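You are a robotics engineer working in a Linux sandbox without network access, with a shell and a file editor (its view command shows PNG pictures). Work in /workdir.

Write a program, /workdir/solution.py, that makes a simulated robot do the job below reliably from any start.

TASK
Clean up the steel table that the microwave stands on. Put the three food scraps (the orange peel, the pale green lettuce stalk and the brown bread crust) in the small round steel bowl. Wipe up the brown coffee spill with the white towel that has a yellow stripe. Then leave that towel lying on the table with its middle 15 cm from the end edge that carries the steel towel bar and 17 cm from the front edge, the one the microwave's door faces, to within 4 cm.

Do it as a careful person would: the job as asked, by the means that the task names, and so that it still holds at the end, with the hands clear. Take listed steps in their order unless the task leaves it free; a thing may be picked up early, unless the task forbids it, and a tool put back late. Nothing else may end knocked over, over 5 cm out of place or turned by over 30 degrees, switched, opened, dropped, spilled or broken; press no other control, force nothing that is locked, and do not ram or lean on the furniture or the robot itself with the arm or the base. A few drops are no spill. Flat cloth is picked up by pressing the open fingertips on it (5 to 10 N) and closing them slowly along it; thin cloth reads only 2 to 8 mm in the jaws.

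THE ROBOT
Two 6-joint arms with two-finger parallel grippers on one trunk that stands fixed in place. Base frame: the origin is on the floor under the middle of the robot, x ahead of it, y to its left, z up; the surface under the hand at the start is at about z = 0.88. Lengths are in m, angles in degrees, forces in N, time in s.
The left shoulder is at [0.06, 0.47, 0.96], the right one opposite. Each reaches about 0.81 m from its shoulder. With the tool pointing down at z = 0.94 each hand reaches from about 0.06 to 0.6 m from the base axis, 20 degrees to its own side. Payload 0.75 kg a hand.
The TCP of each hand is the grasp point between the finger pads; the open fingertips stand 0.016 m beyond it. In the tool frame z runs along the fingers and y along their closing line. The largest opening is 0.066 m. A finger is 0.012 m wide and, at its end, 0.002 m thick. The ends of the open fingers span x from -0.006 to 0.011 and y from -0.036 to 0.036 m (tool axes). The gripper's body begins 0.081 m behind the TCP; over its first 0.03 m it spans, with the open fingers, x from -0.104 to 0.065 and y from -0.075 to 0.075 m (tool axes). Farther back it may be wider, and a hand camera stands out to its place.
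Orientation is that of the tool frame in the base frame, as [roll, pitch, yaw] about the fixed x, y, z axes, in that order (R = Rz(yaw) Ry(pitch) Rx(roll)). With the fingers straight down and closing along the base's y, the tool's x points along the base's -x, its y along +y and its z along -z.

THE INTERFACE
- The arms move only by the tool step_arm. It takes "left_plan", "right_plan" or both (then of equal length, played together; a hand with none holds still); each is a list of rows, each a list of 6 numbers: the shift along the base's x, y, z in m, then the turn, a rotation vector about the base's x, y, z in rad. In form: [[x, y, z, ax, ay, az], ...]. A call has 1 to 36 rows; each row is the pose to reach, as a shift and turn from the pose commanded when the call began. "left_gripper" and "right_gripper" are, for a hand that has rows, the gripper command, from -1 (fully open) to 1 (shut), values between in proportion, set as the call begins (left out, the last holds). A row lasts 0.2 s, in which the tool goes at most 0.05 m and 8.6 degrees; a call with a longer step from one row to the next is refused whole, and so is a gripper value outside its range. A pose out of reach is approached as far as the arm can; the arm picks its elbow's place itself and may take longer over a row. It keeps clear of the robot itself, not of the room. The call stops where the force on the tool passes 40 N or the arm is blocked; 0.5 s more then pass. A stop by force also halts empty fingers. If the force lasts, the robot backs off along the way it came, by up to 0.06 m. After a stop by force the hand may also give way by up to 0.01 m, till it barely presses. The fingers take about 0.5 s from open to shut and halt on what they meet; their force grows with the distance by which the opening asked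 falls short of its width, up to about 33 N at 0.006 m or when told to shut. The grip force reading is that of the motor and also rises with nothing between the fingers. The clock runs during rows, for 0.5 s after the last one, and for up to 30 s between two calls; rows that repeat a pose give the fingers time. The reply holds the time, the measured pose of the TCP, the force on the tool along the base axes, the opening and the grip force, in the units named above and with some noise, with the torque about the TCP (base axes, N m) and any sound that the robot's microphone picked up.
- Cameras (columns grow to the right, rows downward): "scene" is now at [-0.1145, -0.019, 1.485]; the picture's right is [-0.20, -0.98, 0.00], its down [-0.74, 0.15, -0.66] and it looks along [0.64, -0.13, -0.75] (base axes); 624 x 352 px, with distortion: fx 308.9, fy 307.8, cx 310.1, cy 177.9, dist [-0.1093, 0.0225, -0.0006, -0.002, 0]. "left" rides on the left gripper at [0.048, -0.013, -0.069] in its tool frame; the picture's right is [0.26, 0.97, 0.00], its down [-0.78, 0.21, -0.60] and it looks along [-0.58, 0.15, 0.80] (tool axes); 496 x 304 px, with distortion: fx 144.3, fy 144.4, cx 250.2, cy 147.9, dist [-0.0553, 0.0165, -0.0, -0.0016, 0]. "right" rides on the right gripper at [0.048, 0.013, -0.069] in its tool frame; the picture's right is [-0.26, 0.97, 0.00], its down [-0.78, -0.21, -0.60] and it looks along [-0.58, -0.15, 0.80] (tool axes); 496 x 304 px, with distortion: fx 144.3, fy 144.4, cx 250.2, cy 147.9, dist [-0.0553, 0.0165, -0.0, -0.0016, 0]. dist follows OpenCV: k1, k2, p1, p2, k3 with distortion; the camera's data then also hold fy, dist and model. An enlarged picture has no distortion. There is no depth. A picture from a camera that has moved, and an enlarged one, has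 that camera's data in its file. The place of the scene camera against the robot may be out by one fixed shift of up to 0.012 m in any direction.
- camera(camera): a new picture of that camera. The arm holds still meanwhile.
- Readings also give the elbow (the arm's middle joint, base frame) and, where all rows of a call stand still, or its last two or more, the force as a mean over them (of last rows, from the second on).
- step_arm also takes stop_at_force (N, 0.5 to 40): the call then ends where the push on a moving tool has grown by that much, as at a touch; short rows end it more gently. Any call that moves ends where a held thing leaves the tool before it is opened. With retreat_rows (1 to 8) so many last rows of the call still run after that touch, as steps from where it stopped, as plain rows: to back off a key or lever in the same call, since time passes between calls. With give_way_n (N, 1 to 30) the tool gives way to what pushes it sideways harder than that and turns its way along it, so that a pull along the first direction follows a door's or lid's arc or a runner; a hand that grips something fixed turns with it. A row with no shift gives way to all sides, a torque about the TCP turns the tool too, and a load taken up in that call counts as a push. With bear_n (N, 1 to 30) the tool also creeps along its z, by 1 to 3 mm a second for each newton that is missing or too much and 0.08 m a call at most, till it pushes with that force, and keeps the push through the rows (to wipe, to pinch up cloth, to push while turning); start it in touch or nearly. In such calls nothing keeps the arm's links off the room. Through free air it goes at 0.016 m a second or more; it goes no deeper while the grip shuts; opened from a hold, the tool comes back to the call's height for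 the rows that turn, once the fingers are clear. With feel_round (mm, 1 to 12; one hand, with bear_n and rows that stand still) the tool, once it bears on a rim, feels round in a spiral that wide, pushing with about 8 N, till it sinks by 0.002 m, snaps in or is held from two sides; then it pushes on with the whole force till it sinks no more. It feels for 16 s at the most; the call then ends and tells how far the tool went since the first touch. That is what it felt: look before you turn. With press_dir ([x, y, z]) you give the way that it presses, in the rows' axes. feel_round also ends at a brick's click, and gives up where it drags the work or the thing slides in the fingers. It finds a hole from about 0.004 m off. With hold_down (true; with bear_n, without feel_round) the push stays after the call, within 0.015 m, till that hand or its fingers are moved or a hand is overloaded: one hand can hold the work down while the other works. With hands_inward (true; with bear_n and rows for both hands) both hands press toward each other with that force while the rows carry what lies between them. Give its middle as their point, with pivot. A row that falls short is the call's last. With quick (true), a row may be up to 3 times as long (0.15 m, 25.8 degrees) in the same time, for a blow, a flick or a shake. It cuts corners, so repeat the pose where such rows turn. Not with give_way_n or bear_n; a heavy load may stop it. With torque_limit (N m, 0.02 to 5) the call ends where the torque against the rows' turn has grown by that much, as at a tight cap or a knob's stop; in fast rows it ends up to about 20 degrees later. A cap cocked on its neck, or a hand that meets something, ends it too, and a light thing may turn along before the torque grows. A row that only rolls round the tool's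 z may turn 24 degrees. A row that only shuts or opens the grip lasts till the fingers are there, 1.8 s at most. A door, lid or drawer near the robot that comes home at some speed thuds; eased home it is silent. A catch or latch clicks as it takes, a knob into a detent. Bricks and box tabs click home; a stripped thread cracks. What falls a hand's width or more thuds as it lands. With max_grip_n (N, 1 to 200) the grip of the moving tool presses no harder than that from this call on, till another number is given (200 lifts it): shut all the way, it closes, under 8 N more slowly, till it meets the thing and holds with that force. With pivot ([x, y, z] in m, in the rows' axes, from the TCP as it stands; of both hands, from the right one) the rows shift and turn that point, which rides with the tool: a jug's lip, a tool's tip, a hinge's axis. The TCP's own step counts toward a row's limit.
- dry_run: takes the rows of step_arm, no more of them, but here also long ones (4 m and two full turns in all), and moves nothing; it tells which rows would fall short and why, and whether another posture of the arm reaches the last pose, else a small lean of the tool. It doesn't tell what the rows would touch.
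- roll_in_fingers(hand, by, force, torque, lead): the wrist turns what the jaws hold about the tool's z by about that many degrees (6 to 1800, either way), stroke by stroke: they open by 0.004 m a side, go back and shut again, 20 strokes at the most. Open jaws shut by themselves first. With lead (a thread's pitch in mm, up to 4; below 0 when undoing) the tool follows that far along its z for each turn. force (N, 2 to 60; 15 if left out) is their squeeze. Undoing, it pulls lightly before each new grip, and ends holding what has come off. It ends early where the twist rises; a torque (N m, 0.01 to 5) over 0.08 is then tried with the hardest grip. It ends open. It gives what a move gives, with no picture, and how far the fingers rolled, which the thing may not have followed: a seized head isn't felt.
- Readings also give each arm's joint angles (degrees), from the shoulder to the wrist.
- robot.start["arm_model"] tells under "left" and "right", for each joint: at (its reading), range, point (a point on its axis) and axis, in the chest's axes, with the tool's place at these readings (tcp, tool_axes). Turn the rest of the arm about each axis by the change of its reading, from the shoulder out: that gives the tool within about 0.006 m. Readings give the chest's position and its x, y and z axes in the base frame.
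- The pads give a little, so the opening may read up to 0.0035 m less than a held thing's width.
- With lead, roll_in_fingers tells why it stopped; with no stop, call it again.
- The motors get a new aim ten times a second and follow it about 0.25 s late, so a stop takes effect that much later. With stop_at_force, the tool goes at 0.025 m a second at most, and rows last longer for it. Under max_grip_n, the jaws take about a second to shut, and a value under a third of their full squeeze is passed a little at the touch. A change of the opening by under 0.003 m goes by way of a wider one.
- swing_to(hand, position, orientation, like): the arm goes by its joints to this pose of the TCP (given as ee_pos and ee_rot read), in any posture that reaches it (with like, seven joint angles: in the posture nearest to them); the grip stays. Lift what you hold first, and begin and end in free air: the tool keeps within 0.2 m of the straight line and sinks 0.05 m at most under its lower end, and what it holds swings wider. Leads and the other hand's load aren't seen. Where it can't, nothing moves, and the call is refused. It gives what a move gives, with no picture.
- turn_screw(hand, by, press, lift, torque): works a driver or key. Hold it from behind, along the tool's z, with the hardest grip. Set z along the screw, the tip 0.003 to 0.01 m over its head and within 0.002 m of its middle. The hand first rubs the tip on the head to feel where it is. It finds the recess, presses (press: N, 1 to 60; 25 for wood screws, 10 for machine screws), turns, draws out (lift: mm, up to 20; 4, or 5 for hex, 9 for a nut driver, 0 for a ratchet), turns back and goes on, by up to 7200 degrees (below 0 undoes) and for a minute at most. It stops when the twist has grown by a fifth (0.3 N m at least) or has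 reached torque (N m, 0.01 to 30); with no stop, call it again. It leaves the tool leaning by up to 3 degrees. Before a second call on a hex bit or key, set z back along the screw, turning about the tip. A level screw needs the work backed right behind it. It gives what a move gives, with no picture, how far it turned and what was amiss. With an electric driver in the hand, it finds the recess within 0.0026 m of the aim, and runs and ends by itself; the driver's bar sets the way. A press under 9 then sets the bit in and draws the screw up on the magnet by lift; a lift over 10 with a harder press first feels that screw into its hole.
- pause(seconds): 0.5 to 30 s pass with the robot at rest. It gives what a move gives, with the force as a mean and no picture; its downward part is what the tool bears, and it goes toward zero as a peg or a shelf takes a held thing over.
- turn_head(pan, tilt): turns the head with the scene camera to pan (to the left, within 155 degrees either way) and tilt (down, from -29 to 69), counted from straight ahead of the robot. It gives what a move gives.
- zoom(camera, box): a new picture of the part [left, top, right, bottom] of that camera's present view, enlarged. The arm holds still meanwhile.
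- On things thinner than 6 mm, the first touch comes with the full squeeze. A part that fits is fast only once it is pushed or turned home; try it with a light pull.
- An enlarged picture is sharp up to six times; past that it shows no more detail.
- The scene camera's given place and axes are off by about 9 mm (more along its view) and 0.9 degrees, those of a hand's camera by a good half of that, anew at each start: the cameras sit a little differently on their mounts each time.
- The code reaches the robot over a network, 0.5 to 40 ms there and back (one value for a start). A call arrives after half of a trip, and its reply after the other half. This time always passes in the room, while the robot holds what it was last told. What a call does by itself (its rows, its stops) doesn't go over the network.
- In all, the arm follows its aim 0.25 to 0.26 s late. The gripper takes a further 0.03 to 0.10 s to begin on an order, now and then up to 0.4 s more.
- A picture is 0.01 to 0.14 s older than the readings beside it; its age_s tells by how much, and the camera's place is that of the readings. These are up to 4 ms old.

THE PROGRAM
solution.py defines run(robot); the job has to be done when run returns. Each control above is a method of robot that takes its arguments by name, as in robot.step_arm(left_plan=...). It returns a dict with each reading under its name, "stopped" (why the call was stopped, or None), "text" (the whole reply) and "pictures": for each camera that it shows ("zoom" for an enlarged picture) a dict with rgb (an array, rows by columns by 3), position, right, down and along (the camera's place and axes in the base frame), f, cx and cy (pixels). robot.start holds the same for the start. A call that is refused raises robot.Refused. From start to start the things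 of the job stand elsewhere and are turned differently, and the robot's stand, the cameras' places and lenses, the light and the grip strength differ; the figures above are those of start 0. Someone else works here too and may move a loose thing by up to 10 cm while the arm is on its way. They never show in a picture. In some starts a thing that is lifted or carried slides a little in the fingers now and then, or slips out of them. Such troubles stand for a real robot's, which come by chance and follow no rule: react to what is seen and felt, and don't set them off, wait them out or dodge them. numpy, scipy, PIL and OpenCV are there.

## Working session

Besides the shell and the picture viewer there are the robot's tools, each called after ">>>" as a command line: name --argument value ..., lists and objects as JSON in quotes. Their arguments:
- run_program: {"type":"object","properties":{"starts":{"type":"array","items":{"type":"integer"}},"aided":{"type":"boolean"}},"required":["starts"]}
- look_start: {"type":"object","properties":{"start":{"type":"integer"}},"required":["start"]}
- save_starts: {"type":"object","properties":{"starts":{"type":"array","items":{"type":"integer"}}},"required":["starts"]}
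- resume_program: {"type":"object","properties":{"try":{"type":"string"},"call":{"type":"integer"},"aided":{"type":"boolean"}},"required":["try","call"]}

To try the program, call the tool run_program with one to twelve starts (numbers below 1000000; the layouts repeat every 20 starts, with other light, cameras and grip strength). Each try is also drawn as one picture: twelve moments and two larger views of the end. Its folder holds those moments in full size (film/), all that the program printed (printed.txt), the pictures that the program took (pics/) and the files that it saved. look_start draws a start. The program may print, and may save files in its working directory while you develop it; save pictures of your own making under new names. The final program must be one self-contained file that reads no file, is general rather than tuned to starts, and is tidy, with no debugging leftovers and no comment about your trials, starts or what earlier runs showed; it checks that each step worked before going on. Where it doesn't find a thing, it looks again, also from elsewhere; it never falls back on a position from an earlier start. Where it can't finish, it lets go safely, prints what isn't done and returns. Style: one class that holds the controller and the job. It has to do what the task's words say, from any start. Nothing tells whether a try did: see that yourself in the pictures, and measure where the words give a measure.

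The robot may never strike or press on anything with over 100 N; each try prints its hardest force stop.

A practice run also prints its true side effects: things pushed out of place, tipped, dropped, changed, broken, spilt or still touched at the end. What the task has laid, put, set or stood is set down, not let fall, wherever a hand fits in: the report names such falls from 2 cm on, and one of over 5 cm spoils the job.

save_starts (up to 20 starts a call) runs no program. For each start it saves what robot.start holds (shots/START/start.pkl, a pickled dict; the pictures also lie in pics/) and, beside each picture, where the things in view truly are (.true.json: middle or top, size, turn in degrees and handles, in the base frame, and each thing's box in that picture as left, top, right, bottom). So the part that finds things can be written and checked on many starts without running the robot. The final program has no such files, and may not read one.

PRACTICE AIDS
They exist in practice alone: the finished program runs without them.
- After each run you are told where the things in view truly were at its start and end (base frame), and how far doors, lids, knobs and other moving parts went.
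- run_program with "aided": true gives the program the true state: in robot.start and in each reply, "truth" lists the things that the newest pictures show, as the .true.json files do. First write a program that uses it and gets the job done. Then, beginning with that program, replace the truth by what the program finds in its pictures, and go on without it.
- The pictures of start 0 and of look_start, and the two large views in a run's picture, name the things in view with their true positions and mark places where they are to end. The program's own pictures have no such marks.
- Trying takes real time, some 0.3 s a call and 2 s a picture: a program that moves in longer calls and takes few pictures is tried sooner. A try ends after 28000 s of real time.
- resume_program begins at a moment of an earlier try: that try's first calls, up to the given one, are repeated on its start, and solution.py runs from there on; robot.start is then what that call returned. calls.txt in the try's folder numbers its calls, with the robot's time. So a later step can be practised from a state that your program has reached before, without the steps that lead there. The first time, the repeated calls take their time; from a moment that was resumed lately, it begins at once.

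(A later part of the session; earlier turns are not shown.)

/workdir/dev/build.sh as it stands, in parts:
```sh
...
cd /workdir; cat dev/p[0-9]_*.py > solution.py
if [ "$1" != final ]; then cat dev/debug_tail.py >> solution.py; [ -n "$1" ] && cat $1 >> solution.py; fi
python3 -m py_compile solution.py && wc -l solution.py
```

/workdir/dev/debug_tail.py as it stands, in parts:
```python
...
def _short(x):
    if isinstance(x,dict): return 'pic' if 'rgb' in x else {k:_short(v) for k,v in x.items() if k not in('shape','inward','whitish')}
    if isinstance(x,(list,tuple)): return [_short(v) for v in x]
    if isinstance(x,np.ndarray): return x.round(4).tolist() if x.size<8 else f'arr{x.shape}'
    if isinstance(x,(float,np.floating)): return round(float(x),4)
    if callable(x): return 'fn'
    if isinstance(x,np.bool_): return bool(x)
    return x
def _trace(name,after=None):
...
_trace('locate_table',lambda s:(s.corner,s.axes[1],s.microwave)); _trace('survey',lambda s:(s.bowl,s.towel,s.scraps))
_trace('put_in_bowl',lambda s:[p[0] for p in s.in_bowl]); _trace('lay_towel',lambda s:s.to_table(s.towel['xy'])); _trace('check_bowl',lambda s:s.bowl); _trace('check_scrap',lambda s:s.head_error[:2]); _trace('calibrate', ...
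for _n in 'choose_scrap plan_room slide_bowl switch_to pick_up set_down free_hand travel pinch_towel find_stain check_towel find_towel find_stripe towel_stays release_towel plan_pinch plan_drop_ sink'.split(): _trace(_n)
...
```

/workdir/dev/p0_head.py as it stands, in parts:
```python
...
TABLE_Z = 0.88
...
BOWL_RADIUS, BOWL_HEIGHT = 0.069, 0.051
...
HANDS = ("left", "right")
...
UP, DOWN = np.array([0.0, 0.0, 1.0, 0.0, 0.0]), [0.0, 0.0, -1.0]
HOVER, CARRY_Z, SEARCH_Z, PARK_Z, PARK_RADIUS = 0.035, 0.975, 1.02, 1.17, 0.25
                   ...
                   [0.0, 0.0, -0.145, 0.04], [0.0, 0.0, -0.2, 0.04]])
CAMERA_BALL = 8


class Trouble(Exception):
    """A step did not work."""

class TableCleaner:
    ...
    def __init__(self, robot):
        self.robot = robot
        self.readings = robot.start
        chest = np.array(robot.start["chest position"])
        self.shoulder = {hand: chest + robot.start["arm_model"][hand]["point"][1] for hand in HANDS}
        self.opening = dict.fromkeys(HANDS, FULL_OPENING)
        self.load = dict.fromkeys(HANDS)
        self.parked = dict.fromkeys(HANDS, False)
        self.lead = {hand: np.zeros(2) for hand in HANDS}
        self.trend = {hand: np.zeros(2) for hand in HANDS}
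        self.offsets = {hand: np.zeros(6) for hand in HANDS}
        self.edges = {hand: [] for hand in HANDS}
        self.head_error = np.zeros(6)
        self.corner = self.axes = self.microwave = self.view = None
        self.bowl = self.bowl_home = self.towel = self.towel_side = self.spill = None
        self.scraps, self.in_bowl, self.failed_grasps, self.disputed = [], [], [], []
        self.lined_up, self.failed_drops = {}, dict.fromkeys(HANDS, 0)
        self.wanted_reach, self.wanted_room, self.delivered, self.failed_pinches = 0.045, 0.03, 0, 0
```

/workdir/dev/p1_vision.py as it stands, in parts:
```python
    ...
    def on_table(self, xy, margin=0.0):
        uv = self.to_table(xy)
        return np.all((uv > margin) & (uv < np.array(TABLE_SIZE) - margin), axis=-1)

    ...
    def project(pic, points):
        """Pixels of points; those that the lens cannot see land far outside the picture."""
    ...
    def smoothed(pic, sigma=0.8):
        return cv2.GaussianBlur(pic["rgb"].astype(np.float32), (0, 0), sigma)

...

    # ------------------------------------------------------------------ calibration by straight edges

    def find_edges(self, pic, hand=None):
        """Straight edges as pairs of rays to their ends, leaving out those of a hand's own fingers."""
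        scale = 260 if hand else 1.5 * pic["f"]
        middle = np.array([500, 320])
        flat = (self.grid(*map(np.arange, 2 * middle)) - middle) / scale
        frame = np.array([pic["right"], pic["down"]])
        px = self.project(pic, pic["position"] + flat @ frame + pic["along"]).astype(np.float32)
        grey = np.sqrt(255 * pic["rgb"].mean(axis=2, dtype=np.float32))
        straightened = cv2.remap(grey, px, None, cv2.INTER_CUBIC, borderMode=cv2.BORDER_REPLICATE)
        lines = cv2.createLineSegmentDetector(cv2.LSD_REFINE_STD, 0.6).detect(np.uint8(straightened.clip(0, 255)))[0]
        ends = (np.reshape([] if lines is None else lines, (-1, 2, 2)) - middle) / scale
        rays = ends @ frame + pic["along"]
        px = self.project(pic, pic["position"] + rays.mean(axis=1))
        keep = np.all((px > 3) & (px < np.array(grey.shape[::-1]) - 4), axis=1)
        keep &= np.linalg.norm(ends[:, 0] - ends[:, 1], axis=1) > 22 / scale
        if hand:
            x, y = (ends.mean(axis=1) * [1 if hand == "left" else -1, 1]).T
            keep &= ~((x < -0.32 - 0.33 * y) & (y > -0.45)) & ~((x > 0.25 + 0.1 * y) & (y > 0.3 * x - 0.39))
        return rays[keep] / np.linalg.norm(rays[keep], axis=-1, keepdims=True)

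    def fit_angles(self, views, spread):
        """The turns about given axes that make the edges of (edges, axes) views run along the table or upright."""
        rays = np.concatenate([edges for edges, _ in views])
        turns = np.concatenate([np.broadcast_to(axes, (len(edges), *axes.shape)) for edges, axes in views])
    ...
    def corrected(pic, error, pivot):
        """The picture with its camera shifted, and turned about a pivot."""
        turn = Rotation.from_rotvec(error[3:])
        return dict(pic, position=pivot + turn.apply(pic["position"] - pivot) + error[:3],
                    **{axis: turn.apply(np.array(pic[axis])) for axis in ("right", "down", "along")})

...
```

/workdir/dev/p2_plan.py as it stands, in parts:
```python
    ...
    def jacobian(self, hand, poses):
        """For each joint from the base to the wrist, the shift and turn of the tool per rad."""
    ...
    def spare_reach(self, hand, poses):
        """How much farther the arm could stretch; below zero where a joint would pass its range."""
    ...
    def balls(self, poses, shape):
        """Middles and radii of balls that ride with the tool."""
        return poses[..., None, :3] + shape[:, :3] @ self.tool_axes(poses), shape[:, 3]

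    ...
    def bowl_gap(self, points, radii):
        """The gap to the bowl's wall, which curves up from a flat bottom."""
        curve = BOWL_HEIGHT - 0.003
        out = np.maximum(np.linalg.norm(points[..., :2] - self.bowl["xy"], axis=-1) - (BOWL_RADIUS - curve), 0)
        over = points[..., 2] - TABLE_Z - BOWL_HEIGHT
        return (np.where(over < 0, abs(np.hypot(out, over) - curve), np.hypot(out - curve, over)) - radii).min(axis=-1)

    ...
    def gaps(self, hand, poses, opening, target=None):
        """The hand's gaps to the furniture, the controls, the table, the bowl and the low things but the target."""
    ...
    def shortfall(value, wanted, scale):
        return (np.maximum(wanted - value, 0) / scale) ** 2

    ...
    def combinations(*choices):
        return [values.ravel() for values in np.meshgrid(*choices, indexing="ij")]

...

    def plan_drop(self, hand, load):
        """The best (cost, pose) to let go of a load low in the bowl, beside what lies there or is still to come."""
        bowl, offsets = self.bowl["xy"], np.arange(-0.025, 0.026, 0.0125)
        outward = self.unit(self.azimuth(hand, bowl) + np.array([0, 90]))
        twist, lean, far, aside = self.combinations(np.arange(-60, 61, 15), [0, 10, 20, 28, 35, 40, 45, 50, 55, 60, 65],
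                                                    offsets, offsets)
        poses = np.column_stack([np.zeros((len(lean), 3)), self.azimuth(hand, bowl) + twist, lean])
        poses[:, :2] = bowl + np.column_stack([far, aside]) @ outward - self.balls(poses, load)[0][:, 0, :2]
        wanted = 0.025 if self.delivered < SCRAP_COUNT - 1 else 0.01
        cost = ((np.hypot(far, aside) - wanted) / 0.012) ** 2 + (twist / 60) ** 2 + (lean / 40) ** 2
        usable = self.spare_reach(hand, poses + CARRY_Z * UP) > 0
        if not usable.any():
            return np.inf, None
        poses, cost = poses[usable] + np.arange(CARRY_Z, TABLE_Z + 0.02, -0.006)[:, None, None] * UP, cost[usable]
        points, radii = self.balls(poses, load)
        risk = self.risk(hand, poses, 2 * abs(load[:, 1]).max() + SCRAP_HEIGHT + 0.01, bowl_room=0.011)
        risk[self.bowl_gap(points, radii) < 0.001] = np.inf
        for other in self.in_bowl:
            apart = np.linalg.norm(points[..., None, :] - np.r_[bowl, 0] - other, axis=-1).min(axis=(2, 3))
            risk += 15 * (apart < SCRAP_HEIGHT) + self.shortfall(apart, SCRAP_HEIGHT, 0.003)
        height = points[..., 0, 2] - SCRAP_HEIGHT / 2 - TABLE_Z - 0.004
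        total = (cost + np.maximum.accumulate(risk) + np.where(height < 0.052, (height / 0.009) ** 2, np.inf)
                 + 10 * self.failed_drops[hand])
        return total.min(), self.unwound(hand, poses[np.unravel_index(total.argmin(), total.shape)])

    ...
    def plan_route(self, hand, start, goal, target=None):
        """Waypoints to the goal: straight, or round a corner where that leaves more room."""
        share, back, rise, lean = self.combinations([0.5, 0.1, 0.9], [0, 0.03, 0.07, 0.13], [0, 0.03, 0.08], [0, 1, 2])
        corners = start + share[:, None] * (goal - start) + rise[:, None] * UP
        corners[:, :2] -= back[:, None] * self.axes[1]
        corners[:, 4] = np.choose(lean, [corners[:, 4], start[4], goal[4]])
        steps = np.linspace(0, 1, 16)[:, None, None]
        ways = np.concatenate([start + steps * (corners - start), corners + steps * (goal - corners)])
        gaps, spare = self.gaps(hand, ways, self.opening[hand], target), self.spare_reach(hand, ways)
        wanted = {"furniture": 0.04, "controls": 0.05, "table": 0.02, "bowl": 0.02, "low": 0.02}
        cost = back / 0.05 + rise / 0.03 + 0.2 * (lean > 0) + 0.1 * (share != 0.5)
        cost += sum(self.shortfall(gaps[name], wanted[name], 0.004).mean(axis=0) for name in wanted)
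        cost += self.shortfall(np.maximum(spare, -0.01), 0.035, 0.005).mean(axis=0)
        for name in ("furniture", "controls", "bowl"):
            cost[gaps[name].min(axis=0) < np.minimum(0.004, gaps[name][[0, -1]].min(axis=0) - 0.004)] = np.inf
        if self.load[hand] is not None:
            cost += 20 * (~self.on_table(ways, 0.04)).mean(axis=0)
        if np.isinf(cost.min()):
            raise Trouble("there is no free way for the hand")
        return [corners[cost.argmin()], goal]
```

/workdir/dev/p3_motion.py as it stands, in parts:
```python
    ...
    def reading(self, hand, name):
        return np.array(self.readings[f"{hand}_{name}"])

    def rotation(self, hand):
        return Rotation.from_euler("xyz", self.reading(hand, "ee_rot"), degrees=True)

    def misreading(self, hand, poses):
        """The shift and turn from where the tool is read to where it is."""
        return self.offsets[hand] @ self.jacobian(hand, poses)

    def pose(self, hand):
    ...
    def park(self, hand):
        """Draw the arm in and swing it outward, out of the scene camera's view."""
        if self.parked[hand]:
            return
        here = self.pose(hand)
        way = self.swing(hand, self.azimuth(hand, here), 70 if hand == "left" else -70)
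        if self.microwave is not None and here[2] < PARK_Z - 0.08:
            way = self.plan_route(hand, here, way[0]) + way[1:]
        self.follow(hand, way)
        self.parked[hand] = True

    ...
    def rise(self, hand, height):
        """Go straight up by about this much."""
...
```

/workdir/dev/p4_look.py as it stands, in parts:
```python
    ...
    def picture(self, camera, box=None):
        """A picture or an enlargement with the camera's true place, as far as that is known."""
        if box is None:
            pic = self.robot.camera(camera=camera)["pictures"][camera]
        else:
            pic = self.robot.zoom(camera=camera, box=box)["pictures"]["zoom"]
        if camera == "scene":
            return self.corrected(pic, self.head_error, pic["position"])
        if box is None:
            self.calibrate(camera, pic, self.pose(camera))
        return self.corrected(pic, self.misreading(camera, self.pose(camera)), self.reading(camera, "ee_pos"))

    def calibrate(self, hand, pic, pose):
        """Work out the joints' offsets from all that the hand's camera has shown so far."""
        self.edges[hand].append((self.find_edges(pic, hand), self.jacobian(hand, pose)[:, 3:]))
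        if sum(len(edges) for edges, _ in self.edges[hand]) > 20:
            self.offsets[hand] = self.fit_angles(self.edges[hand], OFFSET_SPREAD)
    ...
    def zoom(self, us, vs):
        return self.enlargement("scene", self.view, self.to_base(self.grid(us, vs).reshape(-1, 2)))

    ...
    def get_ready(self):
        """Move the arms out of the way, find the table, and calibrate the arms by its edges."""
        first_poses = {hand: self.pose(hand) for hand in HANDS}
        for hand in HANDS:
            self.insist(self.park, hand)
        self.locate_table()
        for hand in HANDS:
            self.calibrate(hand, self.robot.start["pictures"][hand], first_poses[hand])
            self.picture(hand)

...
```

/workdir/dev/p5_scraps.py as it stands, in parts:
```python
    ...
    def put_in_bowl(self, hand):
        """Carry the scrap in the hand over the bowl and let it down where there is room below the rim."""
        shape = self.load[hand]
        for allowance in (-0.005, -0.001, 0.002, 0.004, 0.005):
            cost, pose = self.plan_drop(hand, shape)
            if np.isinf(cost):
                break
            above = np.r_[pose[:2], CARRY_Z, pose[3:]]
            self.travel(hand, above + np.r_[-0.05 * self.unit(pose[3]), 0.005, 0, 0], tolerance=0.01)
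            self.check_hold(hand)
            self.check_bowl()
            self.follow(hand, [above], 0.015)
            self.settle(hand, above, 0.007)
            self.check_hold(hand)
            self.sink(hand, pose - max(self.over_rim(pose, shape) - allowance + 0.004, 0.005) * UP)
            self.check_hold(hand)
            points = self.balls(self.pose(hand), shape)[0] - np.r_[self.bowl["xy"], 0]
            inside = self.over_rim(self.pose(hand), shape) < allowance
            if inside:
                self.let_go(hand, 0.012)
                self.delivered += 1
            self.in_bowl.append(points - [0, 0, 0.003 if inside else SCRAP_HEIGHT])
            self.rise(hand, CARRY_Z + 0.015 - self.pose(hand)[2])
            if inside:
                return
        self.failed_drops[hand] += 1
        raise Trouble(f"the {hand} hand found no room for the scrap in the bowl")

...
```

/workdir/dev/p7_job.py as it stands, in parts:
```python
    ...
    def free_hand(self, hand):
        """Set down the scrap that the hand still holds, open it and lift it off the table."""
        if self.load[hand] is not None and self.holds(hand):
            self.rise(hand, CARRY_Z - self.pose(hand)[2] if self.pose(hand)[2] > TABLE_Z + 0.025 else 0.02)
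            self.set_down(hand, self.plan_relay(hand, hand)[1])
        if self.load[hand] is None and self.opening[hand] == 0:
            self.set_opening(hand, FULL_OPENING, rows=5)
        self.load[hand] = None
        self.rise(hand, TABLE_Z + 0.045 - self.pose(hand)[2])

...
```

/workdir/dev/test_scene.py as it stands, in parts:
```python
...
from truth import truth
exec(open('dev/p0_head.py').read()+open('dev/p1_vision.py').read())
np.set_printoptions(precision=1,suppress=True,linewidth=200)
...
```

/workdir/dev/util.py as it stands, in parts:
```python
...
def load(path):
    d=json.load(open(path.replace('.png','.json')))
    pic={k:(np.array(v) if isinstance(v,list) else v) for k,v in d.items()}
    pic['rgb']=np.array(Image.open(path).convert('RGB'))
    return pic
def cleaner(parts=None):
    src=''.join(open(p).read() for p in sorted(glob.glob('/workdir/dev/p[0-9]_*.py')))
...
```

```bash
cd /workdir; sed -n '289,345p' runs/041_start718/log.txt | cut -c1-260
```

```text
choose_scrap [] -> [{'xy': [0.5258, 0.0608], 'turn': 145.472, 'size': [0.0409, 0.0398], 'whole': True}, 'left', True] 
switch_to ['left'] -> [0.0, 0.0] 
  #116 t213.6 l n2 d[0. 0. 0.] {'left_gripper': -1.0} [0.1449, 0.7185, 1.1728] [177.6, 3.8, -108.1] F [2.5, 5.8, 2.6] w 0.0659 0.0  
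  #117 t221.5 l n35 d[ 339. -651. -198.]  [0.4839, 0.0688, 0.9694] [-179.0, 54.3, 155.0] F [-9.6, 11.8, 2.3] w 0.0659 0.0  
travel ['left', [0.4815, 0.0819, 0.9635, -24.528, 52.0], {'xy': [0.5258, 0.0608], 'turn': 145.472, 'size': [0.0409, 0.0398], 'whole': True}] -> None 
  #118 camera {'camera': 'left'}
      truth [('orange', [0.338, 0.124, 0.906], 58.0), ('soup b', [0.324, 0.135, 0.906], 93.0), ('lettuc', [0.322, 0.139, 0.895], 62.0), ('bread ', [0.539, 0.063, 0.889], 55.0), ('yellow', [0.348, -0.297, 0.884], None), ('hot sa', [0.5, 0.53, 0.984], -90.0)]
calibrate ['left', 'pic', [0.4861, 0.0787, 0.9655, -23.9801, 52.877]] -> None {'left': [0.5, -1.6, 2.7, 1.9], 'right': [-0.1, 3.2, -1.5, 2.7]}
  #119 zoom {'camera': 'left', 'box': [188, 0, 328, 86]}
      truth [('orange', [0.338, 0.124, 0.906], 58.0), ('soup b', [0.324, 0.135, 0.906], 93.0), ('lettuc', [0.322, 0.139, 0.895], 62.0), ('bread ', [0.539, 0.063, 0.889], 55.0), ('yellow', [0.348, -0.297, 0.884], None), ('hot sa', [0.5, 0.53, 0.984], -90.0)]
   seen [([0.519, 0.063], [44, 39], 1)]
   seen [([0.519, 0.063], [43, 39], 1)]
check_scrap ['left', {'xy': [0.5192, 0.0626], 'turn': 146.4842, 'size': [0.0409, 0.0398], 'whole': True}] -> None [-0.0292, 0.0001]
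  #120 t223.4 l n5 d[ 15. -10. -32.]  [0.494, 0.0571, 0.9383] [-177.5, 53.7, 155.8] F [-10.1, 12.1, 4.4] w 0.0659 0.3  
  #121 camera {'camera': 'left'}
      truth [('orange', [0.338, 0.124, 0.906], 58.0), ('soup b', [0.324, 0.135, 0.906], 93.0), ('lettuc', [0.322, 0.139, 0.895], 62.0), ('bread ', [0.539, 0.063, 0.889], 55.0), ('yellow', [0.348, -0.297, 0.884], None)]
calibrate ['left', 'pic', [0.4985, 0.0697, 0.9351, -23.9921, 52.4755]] -> None {'left': [0.5, -1.6, 2.7, 1.9], 'right': [-0.1, 3.2, -1.5, 2.7]}
  #122 zoom {'camera': 'left', 'box': [179, 0, 356, 105]}
      truth [('orange', [0.338, 0.124, 0.906], 58.0), ('soup b', [0.324, 0.135, 0.906], 93.0), ('lettuc', [0.322, 0.139, 0.895], 62.0), ('bread ', [0.539, 0.063, 0.889], 55.0), ('yellow', [0.348, -0.297, 0.884], None)]
   seen [([0.518, 0.064], [46, 39], 0)]
   seen []
check_scrap ['left', {'xy': [0.5192, 0.0626], 'turn': 146.4842, 'size': [0.0409, 0.0398], 'whole': True}] -> None [-0.0292, 0.0001]
  #123 t225.2 l n5 d[3. 1. 0.] {'bear_n': 3} [0.4992, 0.0549, 0.9294] [-176.5, 54.0, 156.8] F [-2.2, -0.2, 4.4] w 0.0659 0.1  
  #124 t226.7 l n5 d[-1.  2.  0.] {'bear_n': 3} [0.4988, 0.0567, 0.9171] [-176.4, 54.2, 156.8] F [0.9, -2.5, 4.3] w 0.0659 0.0  
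  #125 t228.2 l n5 d[0. 0. 0.] {'bear_n': 3} [0.4988, 0.0566, 0.9026] [-176.3, 54.3, 157.0] F [-0.3, -3.7, 4.2] w 0.0659 0.0  
  #126 t229.3 l n3 d[0. 0. 0.] {'bear_n': 3} [0.4992, 0.0561, 0.8971] [-175.9, 54.5, 157.3] F [0.3, -3.4, 5.6] w 0.0659 0.2  
sink ['left', [0.5029, 0.0716, 0.8985, -23.5158, 52.0]] -> -0.0018 
  #127 t230.0 l n1 d[0. 0. 4.]  [0.499, 0.0564, 0.8971] [-174.9, 54.2, 158.6] F [1.5, -2.1, 1.0] w 0.0659 0.1  
  #128 t232.8 l n6 d[0. 0. 0.] {'max_grip_n': 15, 'left_gripper': 1.0} [0.4974, 0.0547, 0.8974] [-176.0, 54.2, 156.8] F [2.3, -2.9, 3.7] w 0.0384 13.0  
  #129 t233.8 l n3 d[ 7. -7. 53.]  [0.5024, 0.053, 0.9192] [-177.2, 54.7, 156.1] F [-0.1, 0.8, -8.4] w 0.0384 13.5  
  #130 t235.6 l n6 d[-42.  27.  34.]  [0.4652, 0.0766, 0.9647] [-177.5, 53.1, 156.4] F [11.7, -11.3, -5.6] w 0.0384 12.6  
pick_up ['left', {'xy': [0.5192, 0.0626], 'turn': 146.4842, 'size': [0.0409, 0.0398], 'whole': True}] -> None 
  #131 t239.7 l n13 d[-223.  101.    2.]  [0.2426, 0.1765, 0.9794] [179.1, 2.2, 142.3] F [8.0, -12.1, -0.3] w 0.0382 12.2  
travel ['left', [0.2377, 0.1815, 0.98, -39.1995, 0.0]] -> None 
  #132 zoom {'camera': 'scene', 'box': [185, 187, 293, 279]}
      truth [('orange', [0.272, 0.142, 0.906], 72.0), ('soup b', [0.256, 0.15, 0.906], 107.0), ('lettuc', [0.253, 0.153, 0.895], 77.0), ('bread ', [0.252, 0.18, 0.953], 50.0), ('yellow', [0.348, -0.297, 0.884], None), ('hot sa', [0.5, 0.53, 0.984], -90.0), ('h
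   find_bowl [0.3024, 0.1337] 0.005 -> [[0.3044, 0.1337], 0.136]
check_bowl TROUBLE the bowl is no longer where it was
put_in_bowl TROUBLE the bowl is no longer where it was
  #133 t243.1 l n10 d[  82. -189.  -19.]  [0.3239, -0.0082, 0.9642] [178.5, 3.5, 106.9] F [-12.2, 24.2, -7.2] w 0.0382 12.4  
travel ['left', [0.3155, 0.0024, 0.961, -75.0, 0.0]] -> None 
  #134 t244.4 l n4 d[ -6.   7. -41.]  [0.3201, -0.005, 0.9368] [177.9, 2.1, 106.1] F [8.8, -16.8, 20.4] w 0.0382 12.2  
  #135 t245.9 l n5 d[ 0. -0.  0.] {'bear_n': 3} [0.3195, -0.0035, 0.9374] [178.0, 1.6, 105.9] F [-0.3, 0.8, 10.9] w 0.0382 12.3  
  #136 t247.4 l n5 d[0. 0. 0.] {'bear_n': 3} [0.3195, -0.0034, 0.9371] [178.0, 1.6, 105.9] F [-3.2, 6.3, 9.5] w 0.0382 12.6  
sink ['left', [0.3155, 0.0024, 0.896, -75.0, 0.0]] -> 0.0414 
  #137 t248.7 l n3 d[0. 0. 0.] {'left_gripper': -0.76} [0.3195, -0.0031, 0.9321] [178.1, 1.1, 105.8] F [-1.4, 1.9, 4.6] w 0.0582 0.0  
  #138 t249.8 l n3 d[ 2. -4. 40.]  [0.3208, -0.006, 0.9597] [177.8, 1.9, 106.0] F [-9.7, 17.5, -6.6] w 0.0582 0.1  
  #139 t250.7 l n2 d[-1.  2.  4.]  [0.3209, -0.0064, 0.9606] [177.8, 1.9, 106.0] F [6.5, -12.7, 0.9] w 0.0582 0.0  
set_down ['left', [0.3155, 0.0024, 0.896, -75.0, 0.0]] -> None 
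free_hand ['left'] -> None 
  #140 t258.5 l n36 d[-153.  713.  190.]  [0.1693, 0.7091, 1.1628] [176.5, 3.2, -113.8] F [5.3, 10.2, 11.4] w 0.0582 0.0  
  #141 t259.2 l n1 d[-22.  10.   0.]  [0.1477, 0.7185, 1.1627] [176.5, 3.3, -108.2] F [4.0, 8.2, 9.0] w 0.0582 0.0  
  #142 zoom {'camera': 'scene', 'box': [278, 154, 458, 273]}
      truth [('orange', [0.328, 0.036, 0.908], 40.0), ('soup b', [0.314, 0.052, 0.906], 92.0), ('lettuc', [0.315, 0.054, 0.895], 62.0), ('bread ', [0.329, 0.026, 0.923], 12.0), ('yellow', [0.348, -0.297, 0.884], None), ('oil bo', [0.43, 0.63, 1.083], -90.0), (
  #143 zoom {'camera': 'scene', 'box': [133, 167, 322, 283]}
      truth [('orange', [0.328, 0.036, 0.908], 40.0), ('soup b', [0.314, 0.052, 0.906], 92.0), ('lettuc', [0.315, 0.054, 0.895], 62.0), ('bread ', [0.329, 0.026, 0.923], 12.0), ('yellow', [0.348, -0.297, 0.884], None), ('oil bo', [0.43, 0.63, 1.083], -90.0), (
  #144 zoom {'camera': 'scene', 'box': [116, 145, 480, 288]}
```

```bash
cd /workdir; cat runs/0[2-4]*/printed.txt | grep -v "^real\|^Done" | sed 's/(.*//' | sort | uniq -c | sort -rn | head -30; grep -l "bowl is no longer" runs/*/printed.txt | tr '\n' ' '; ls -d runs/0[2-4]* | wc -l
```

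```text
     76 Looking again, because a scrap is no longer where it was.
     23 Looking again, because the scrap touched something above the bowl.
     23 Looking again, because the fingers closed on nothing.
     21 Looking again, because the fingers touched something above the table.
     17 Looking again, because the towel is no longer where it was.
      8 Looking again, because the towel is not between the fingers.
      8 Looking again, because the scrap found no room in the bowl.
      6 Trying again, because the right hand was stopped 
      6 Looking again, because the scrap slipped out of the fingers.
      6 Looking again, because the bowl is no longer where it was.
      4 Looking again, because the right hand was stopped 
      4 Looking again, because the bowl is out of reach.
      2 Traceback 
      2 The right hand is not clear, because the right hand was stopped 
      2 Not done: putting the scraps in the bowl, because no hand can get a scrap to the bowl.
      2 Not done: putting the scraps in the bowl, because a scrap is still on the table.
      2 Not done: laying the towel in its place, because the towel was not found.
      2 Looking again, because what the left hand held slipped out.
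      2   File "<frozen runpy>", line 88, in _run_code
      2   File "<frozen runpy>", line 203, in _run_module_as_main
      2     got = runpy.run_path
      1 t: 196.7
      1 stays True
      1 stays False
      1 right_mean force: [4.75, 2.43, 6.58]
      1 right_joint angles: [22.8, 56.6, 0.0, 42.5, 14.6, 31.5, -18.3]
      1 right_grip_width: 0.0658
      1 right_grip_force: 0.0
      1 right_ft_torque: [-0.31, 0.27, 0.05]
runs/027_start219/printed.txt runs/036_start619/printed.txt runs/037_start719/printed.txt runs/041_start718/printed.txt 129
```

```bash
cd /workdir; rm -rf /tmp/dev_bak_041; cp -r dev /tmp/dev_bak_041; python3 - <<'E'
import sys; sys.path.insert(0,'dev'); from ed import sub
sub('p0_head.py','''CAMERA_BALL = 8
''','''CAMERA_BALL = 8
# A shut finger's outline near its tip, in tool axes, as the hand's camera sees it.
FINGER_OUTLINE = np.array([[0.0135, 0.0084, -0.006], [0.009, 0.0, 0.014], [0.0, -0.0005, 0.014],
                           [-0.006, 0.0007, -0.006]])
''')
sub('p0_head.py','''        self.edges = {hand: [] for hand in HANDS}
''','''        self.edges = {hand: [] for hand in HANDS}
        self.mounts = {hand: (1.3, np.zeros(3)) for hand in HANDS}
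''')
sub('p1_vision.py','''    # ------------------------------------------------------------------ calibration by straight edges
''','''    # ------------------------------------------------------------------ calibration

    def sight_fingers(self, hand, reply):
        """Work out how a hand's camera is shifted on its mount, from the clearest view of the fingers so far."""
        pic, frame = reply["pictures"][hand], Rotation.from_euler("xyz", reply[f"{hand}_ee_rot"], degrees=True)
        bright = np.log(self.smoothed(pic, 1).mean(axis=2) + 20)
        slopes = np.dstack([cv2.Sobel(bright, -1, 0, 1), -cv2.Sobel(bright, -1, 1, 0)])
        outline = np.linspace(FINGER_OUTLINE[:-1], FINGER_OUTLINE[1:], 8, endpoint=False, axis=1).reshape(-1, 3)
        outline[:, 1] += reply[f"{hand}_grip_width"] / 2

        def fits(shifts, side):
            points = reply[f"{hand}_ee_pos"] + (outline * [1, side, 1] - shifts[:, None]) @ frame.as_matrix().T
            px = self.project(pic, points).astype(np.float32)
            along = np.gradient(px, axis=1)
            outward = side * (cv2.remap(slopes, px, None, cv2.INTER_LINEAR) * along).sum(axis=-1)
            return np.tanh(outward / np.linalg.norm(along, axis=-1) / 2).mean(axis=1)

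        shift = np.zeros(3)
        for step in (0.0015, 0.0003):
            shifts = shift + step * np.column_stack(self.combinations(*[np.arange(-9, 10)] * 3))
            scores = fits(shifts, 1) + fits(shifts, -1)
            shift = shifts[scores.argmax()]
        if scores.max() > self.mounts[hand][0]:
            self.mounts[hand] = scores.max(), shift
''')
sub('p4_look.py','''        if box is None:
            pic = self.robot.camera(camera=camera)["pictures"][camera]
        else:
            pic = self.robot.zoom(camera=camera, box=box)["pictures"]["zoom"]
        if camera == "scene":
            return self.corrected(pic, self.head_error, pic["position"])
        if box is None:
            self.calibrate(camera, pic, self.pose(camera))
        return self.corrected(pic, self.misreading(camera, self.pose(camera)), self.reading(camera, "ee_pos"))

    def calibrate(self, hand, pic, pose):
        """Work out the joints' offsets from all that the hand's camera has shown so far."""
        self.edges[hand].append((self.find_edges(pic, hand), self.jacobian(hand, pose)[:, 3:]))
''','''        reply = self.robot.camera(camera=camera) if box is None else self.robot.zoom(camera=camera, box=box)
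        pic = reply["pictures"][camera if box is None else "zoom"]
        if camera == "scene":
            return self.corrected(pic, self.head_error, pic["position"])
        if box is None:
            self.calibrate(camera, reply, self.pose(camera))
        pic = dict(pic, position=pic["position"] + self.rotation(camera).apply(self.mounts[camera][1]))
        return self.corrected(pic, self.misreading(camera, self.pose(camera)), self.reading(camera, "ee_pos"))

    def calibrate(self, hand, reply, pose):
        """Work out the camera's seat and the joints' offsets from all that the hand's camera has shown so far."""
        self.sight_fingers(hand, reply)
        self.edges[hand].append((self.find_edges(reply["pictures"][hand], hand), self.jacobian(hand, pose)[:, 3:]))
''')
sub('p4_look.py','''self.calibrate(hand, self.robot.start["pictures"][hand], first_poses[hand])''','''self.calibrate(hand, self.robot.start, first_poses[hand])''')
sub('p2_plan.py','''    def plan_drop(self, hand, load):''','''    def clear_of_rim(self, poses, load):
        """The poses at the height at which they carry a load well over the bowl's rim."""
        points, radii = self.balls(poses, load)
        lowest = (points[..., 2] - radii).min(axis=-1)
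        return poses + np.maximum(CARRY_Z - poses[..., 2], TABLE_Z + BOWL_HEIGHT + 0.022 - lowest)[..., None] * UP

    def plan_drop(self, hand, load):''')
sub('p2_plan.py','''        usable = self.spare_reach(hand, poses + CARRY_Z * UP) > 0
''','''        usable = self.spare_reach(hand, self.clear_of_rim(poses, load)) > 0.004
''')
sub('p2_plan.py','''        wanted = {"furniture": 0.04, "controls": 0.05, "table": 0.02, "bowl": 0.02, "low": 0.02}
        cost = back / 0.05 + rise / 0.03 + 0.2 * (lean > 0) + 0.1 * (share != 0.5)
''','''        wanted = {"furniture": 0.04, "controls": 0.05, "table": 0.02, "bowl": 0.02, "low": 0.02}
        cost = back / 0.05 + rise / 0.03 + 0.2 * (lean > 0) + 0.1 * (share != 0.5)
        if self.load[hand] is not None:
            gaps["bowl"] = np.minimum(gaps["bowl"], self.bowl_gap(*self.balls(ways, self.load[hand])))
            cost += 20 * (~self.on_table(ways, 0.04)).mean(axis=0)
            cost += self.shortfall(gaps["bowl"].min(axis=0), 0.02, 0.006)
''')
sub('p2_plan.py','''        if self.load[hand] is not None:
            cost += 20 * (~self.on_table(ways, 0.04)).mean(axis=0)
        if np.isinf(cost.min()):''','''        if np.isinf(cost.min()):''')
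sub('p5_scraps.py','''            above = np.r_[pose[:2], CARRY_Z, pose[3:]]
''','''            above = self.clear_of_rim(pose, shape)
''')
sub('p5_scraps.py','''            self.rise(hand, CARRY_Z + 0.015 - self.pose(hand)[2])
''','''            self.rise(hand, above[2] + 0.012 - self.pose(hand)[2])
''')
sub('p7_job.py','''            self.rise(hand, CARRY_Z - self.pose(hand)[2] if self.pose(hand)[2] > TABLE_Z + 0.025 else 0.02)
''','''            here = self.pose(hand)
            low = here[2] < TABLE_Z + 0.025 and np.linalg.norm(here[:2] - self.bowl["xy"]) > BOWL_RADIUS
            self.rise(hand, 0.02 if low else self.clear_of_rim(here, self.load[hand])[2] - here[2])
''')
sub('debug_tail.py',"""_trace('calibrate',lambda s:{h:np.degrees(s.offsets[h][[0,3,4,5]]).round(1) for h in HANDS})""","""_trace('calibrate',lambda s:{h:(np.degrees(s.offsets[h][[0,3,4,5]]).round(1),round(float(s.mounts[h][0]),2),(s.mounts[h][1]*1e3).round(1)) for h in HANDS})""")
sub('debug_tail.py',"""return 'pic' if 'rgb' in x else""","""return 'pic' if 'rgb' in x or 'pictures' in x else""")
E
awk 'length>120' dev/p[0-9]_*.py; dev/build.sh
cat > dev/fin4.py <<'E'
import sys,pickle,time; sys.path.insert(0,'dev')
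from util import *
ns=cleaner(); T=ns['TableCleaner']
class Rb: pass
for s in range(6):
    r=Rb(); r.start=pickle.load(open(f'shots/{s}/start.pkl','rb')); c=T(r); t=time.time()
    for h in('left','right'): c.sight_fingers(h,r.start)
    print(s,{h:(round(float(m[0]),2),(m[1]*1e3).round(1).tolist()) for h,m in c.mounts.items()},round(time.time()-t,2))
E
python3 dev/fin4.py; grep -n "self.load\[" dev/p[0-9]_*.py
```

```text
1599 solution.py
0 {'left': (1.39, [-3.3, -0.3, 7.2]), 'right': (1.83, [-5.7, -0.6, 4.8])} 0.18
1 {'left': (1.87, [0.0, 1.8, -1.8]), 'right': (1.86, [4.8, 3.6, -4.5])} 0.18
2 {'left': (1.76, [-8.7, 3.9, 6.3]), 'right': (1.83, [9.0, 0.0, -8.4])} 0.17
3 {'left': (1.56, [-4.5, 1.5, 2.4]), 'right': (1.88, [1.8, -1.8, 0.9])} 0.17
4 {'left': (1.75, [-2.1, -5.1, 1.8]), 'right': (1.82, [-1.5, 3.0, -1.2])} 0.17
5 {'left': (1.85, [-0.3, 2.7, -0.3]), 'right': (1.89, [-1.8, -6.9, 10.8])} 0.16
dev/p2_plan.py:313:        if self.load[hand] is not None:
dev/p2_plan.py:314:            gaps["bowl"] = np.minimum(gaps["bowl"], self.bowl_gap(*self.balls(ways, self.load[hand])))
dev/p3_motion.py:90:            self.load[hand] = None
dev/p3_motion.py:130:        self.follow(hand, way + self.plan_route(hand, start, goal, target), 0.035 if self.load[hand] is None else 0.025)
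dev/p5_scraps.py:79:        self.load[hand] = self.load_shape(scrap, pose + (self.pose(hand)[2] - touch_height) * UP)
dev/p5_scraps.py:92:        self.load[hand] = None
dev/p5_scraps.py:111:        shape = self.load[hand]
dev/p7_job.py:26:        if self.load[hand] is not None and self.holds(hand):
dev/p7_job.py:29:            self.rise(hand, 0.02 if low else self.clear_of_rim(here, self.load[hand])[2] - here[2])
dev/p7_job.py:31:        if self.load[hand] is None and self.opening[hand] == 0:
dev/p7_job.py:33:        self.load[hand] = None
```

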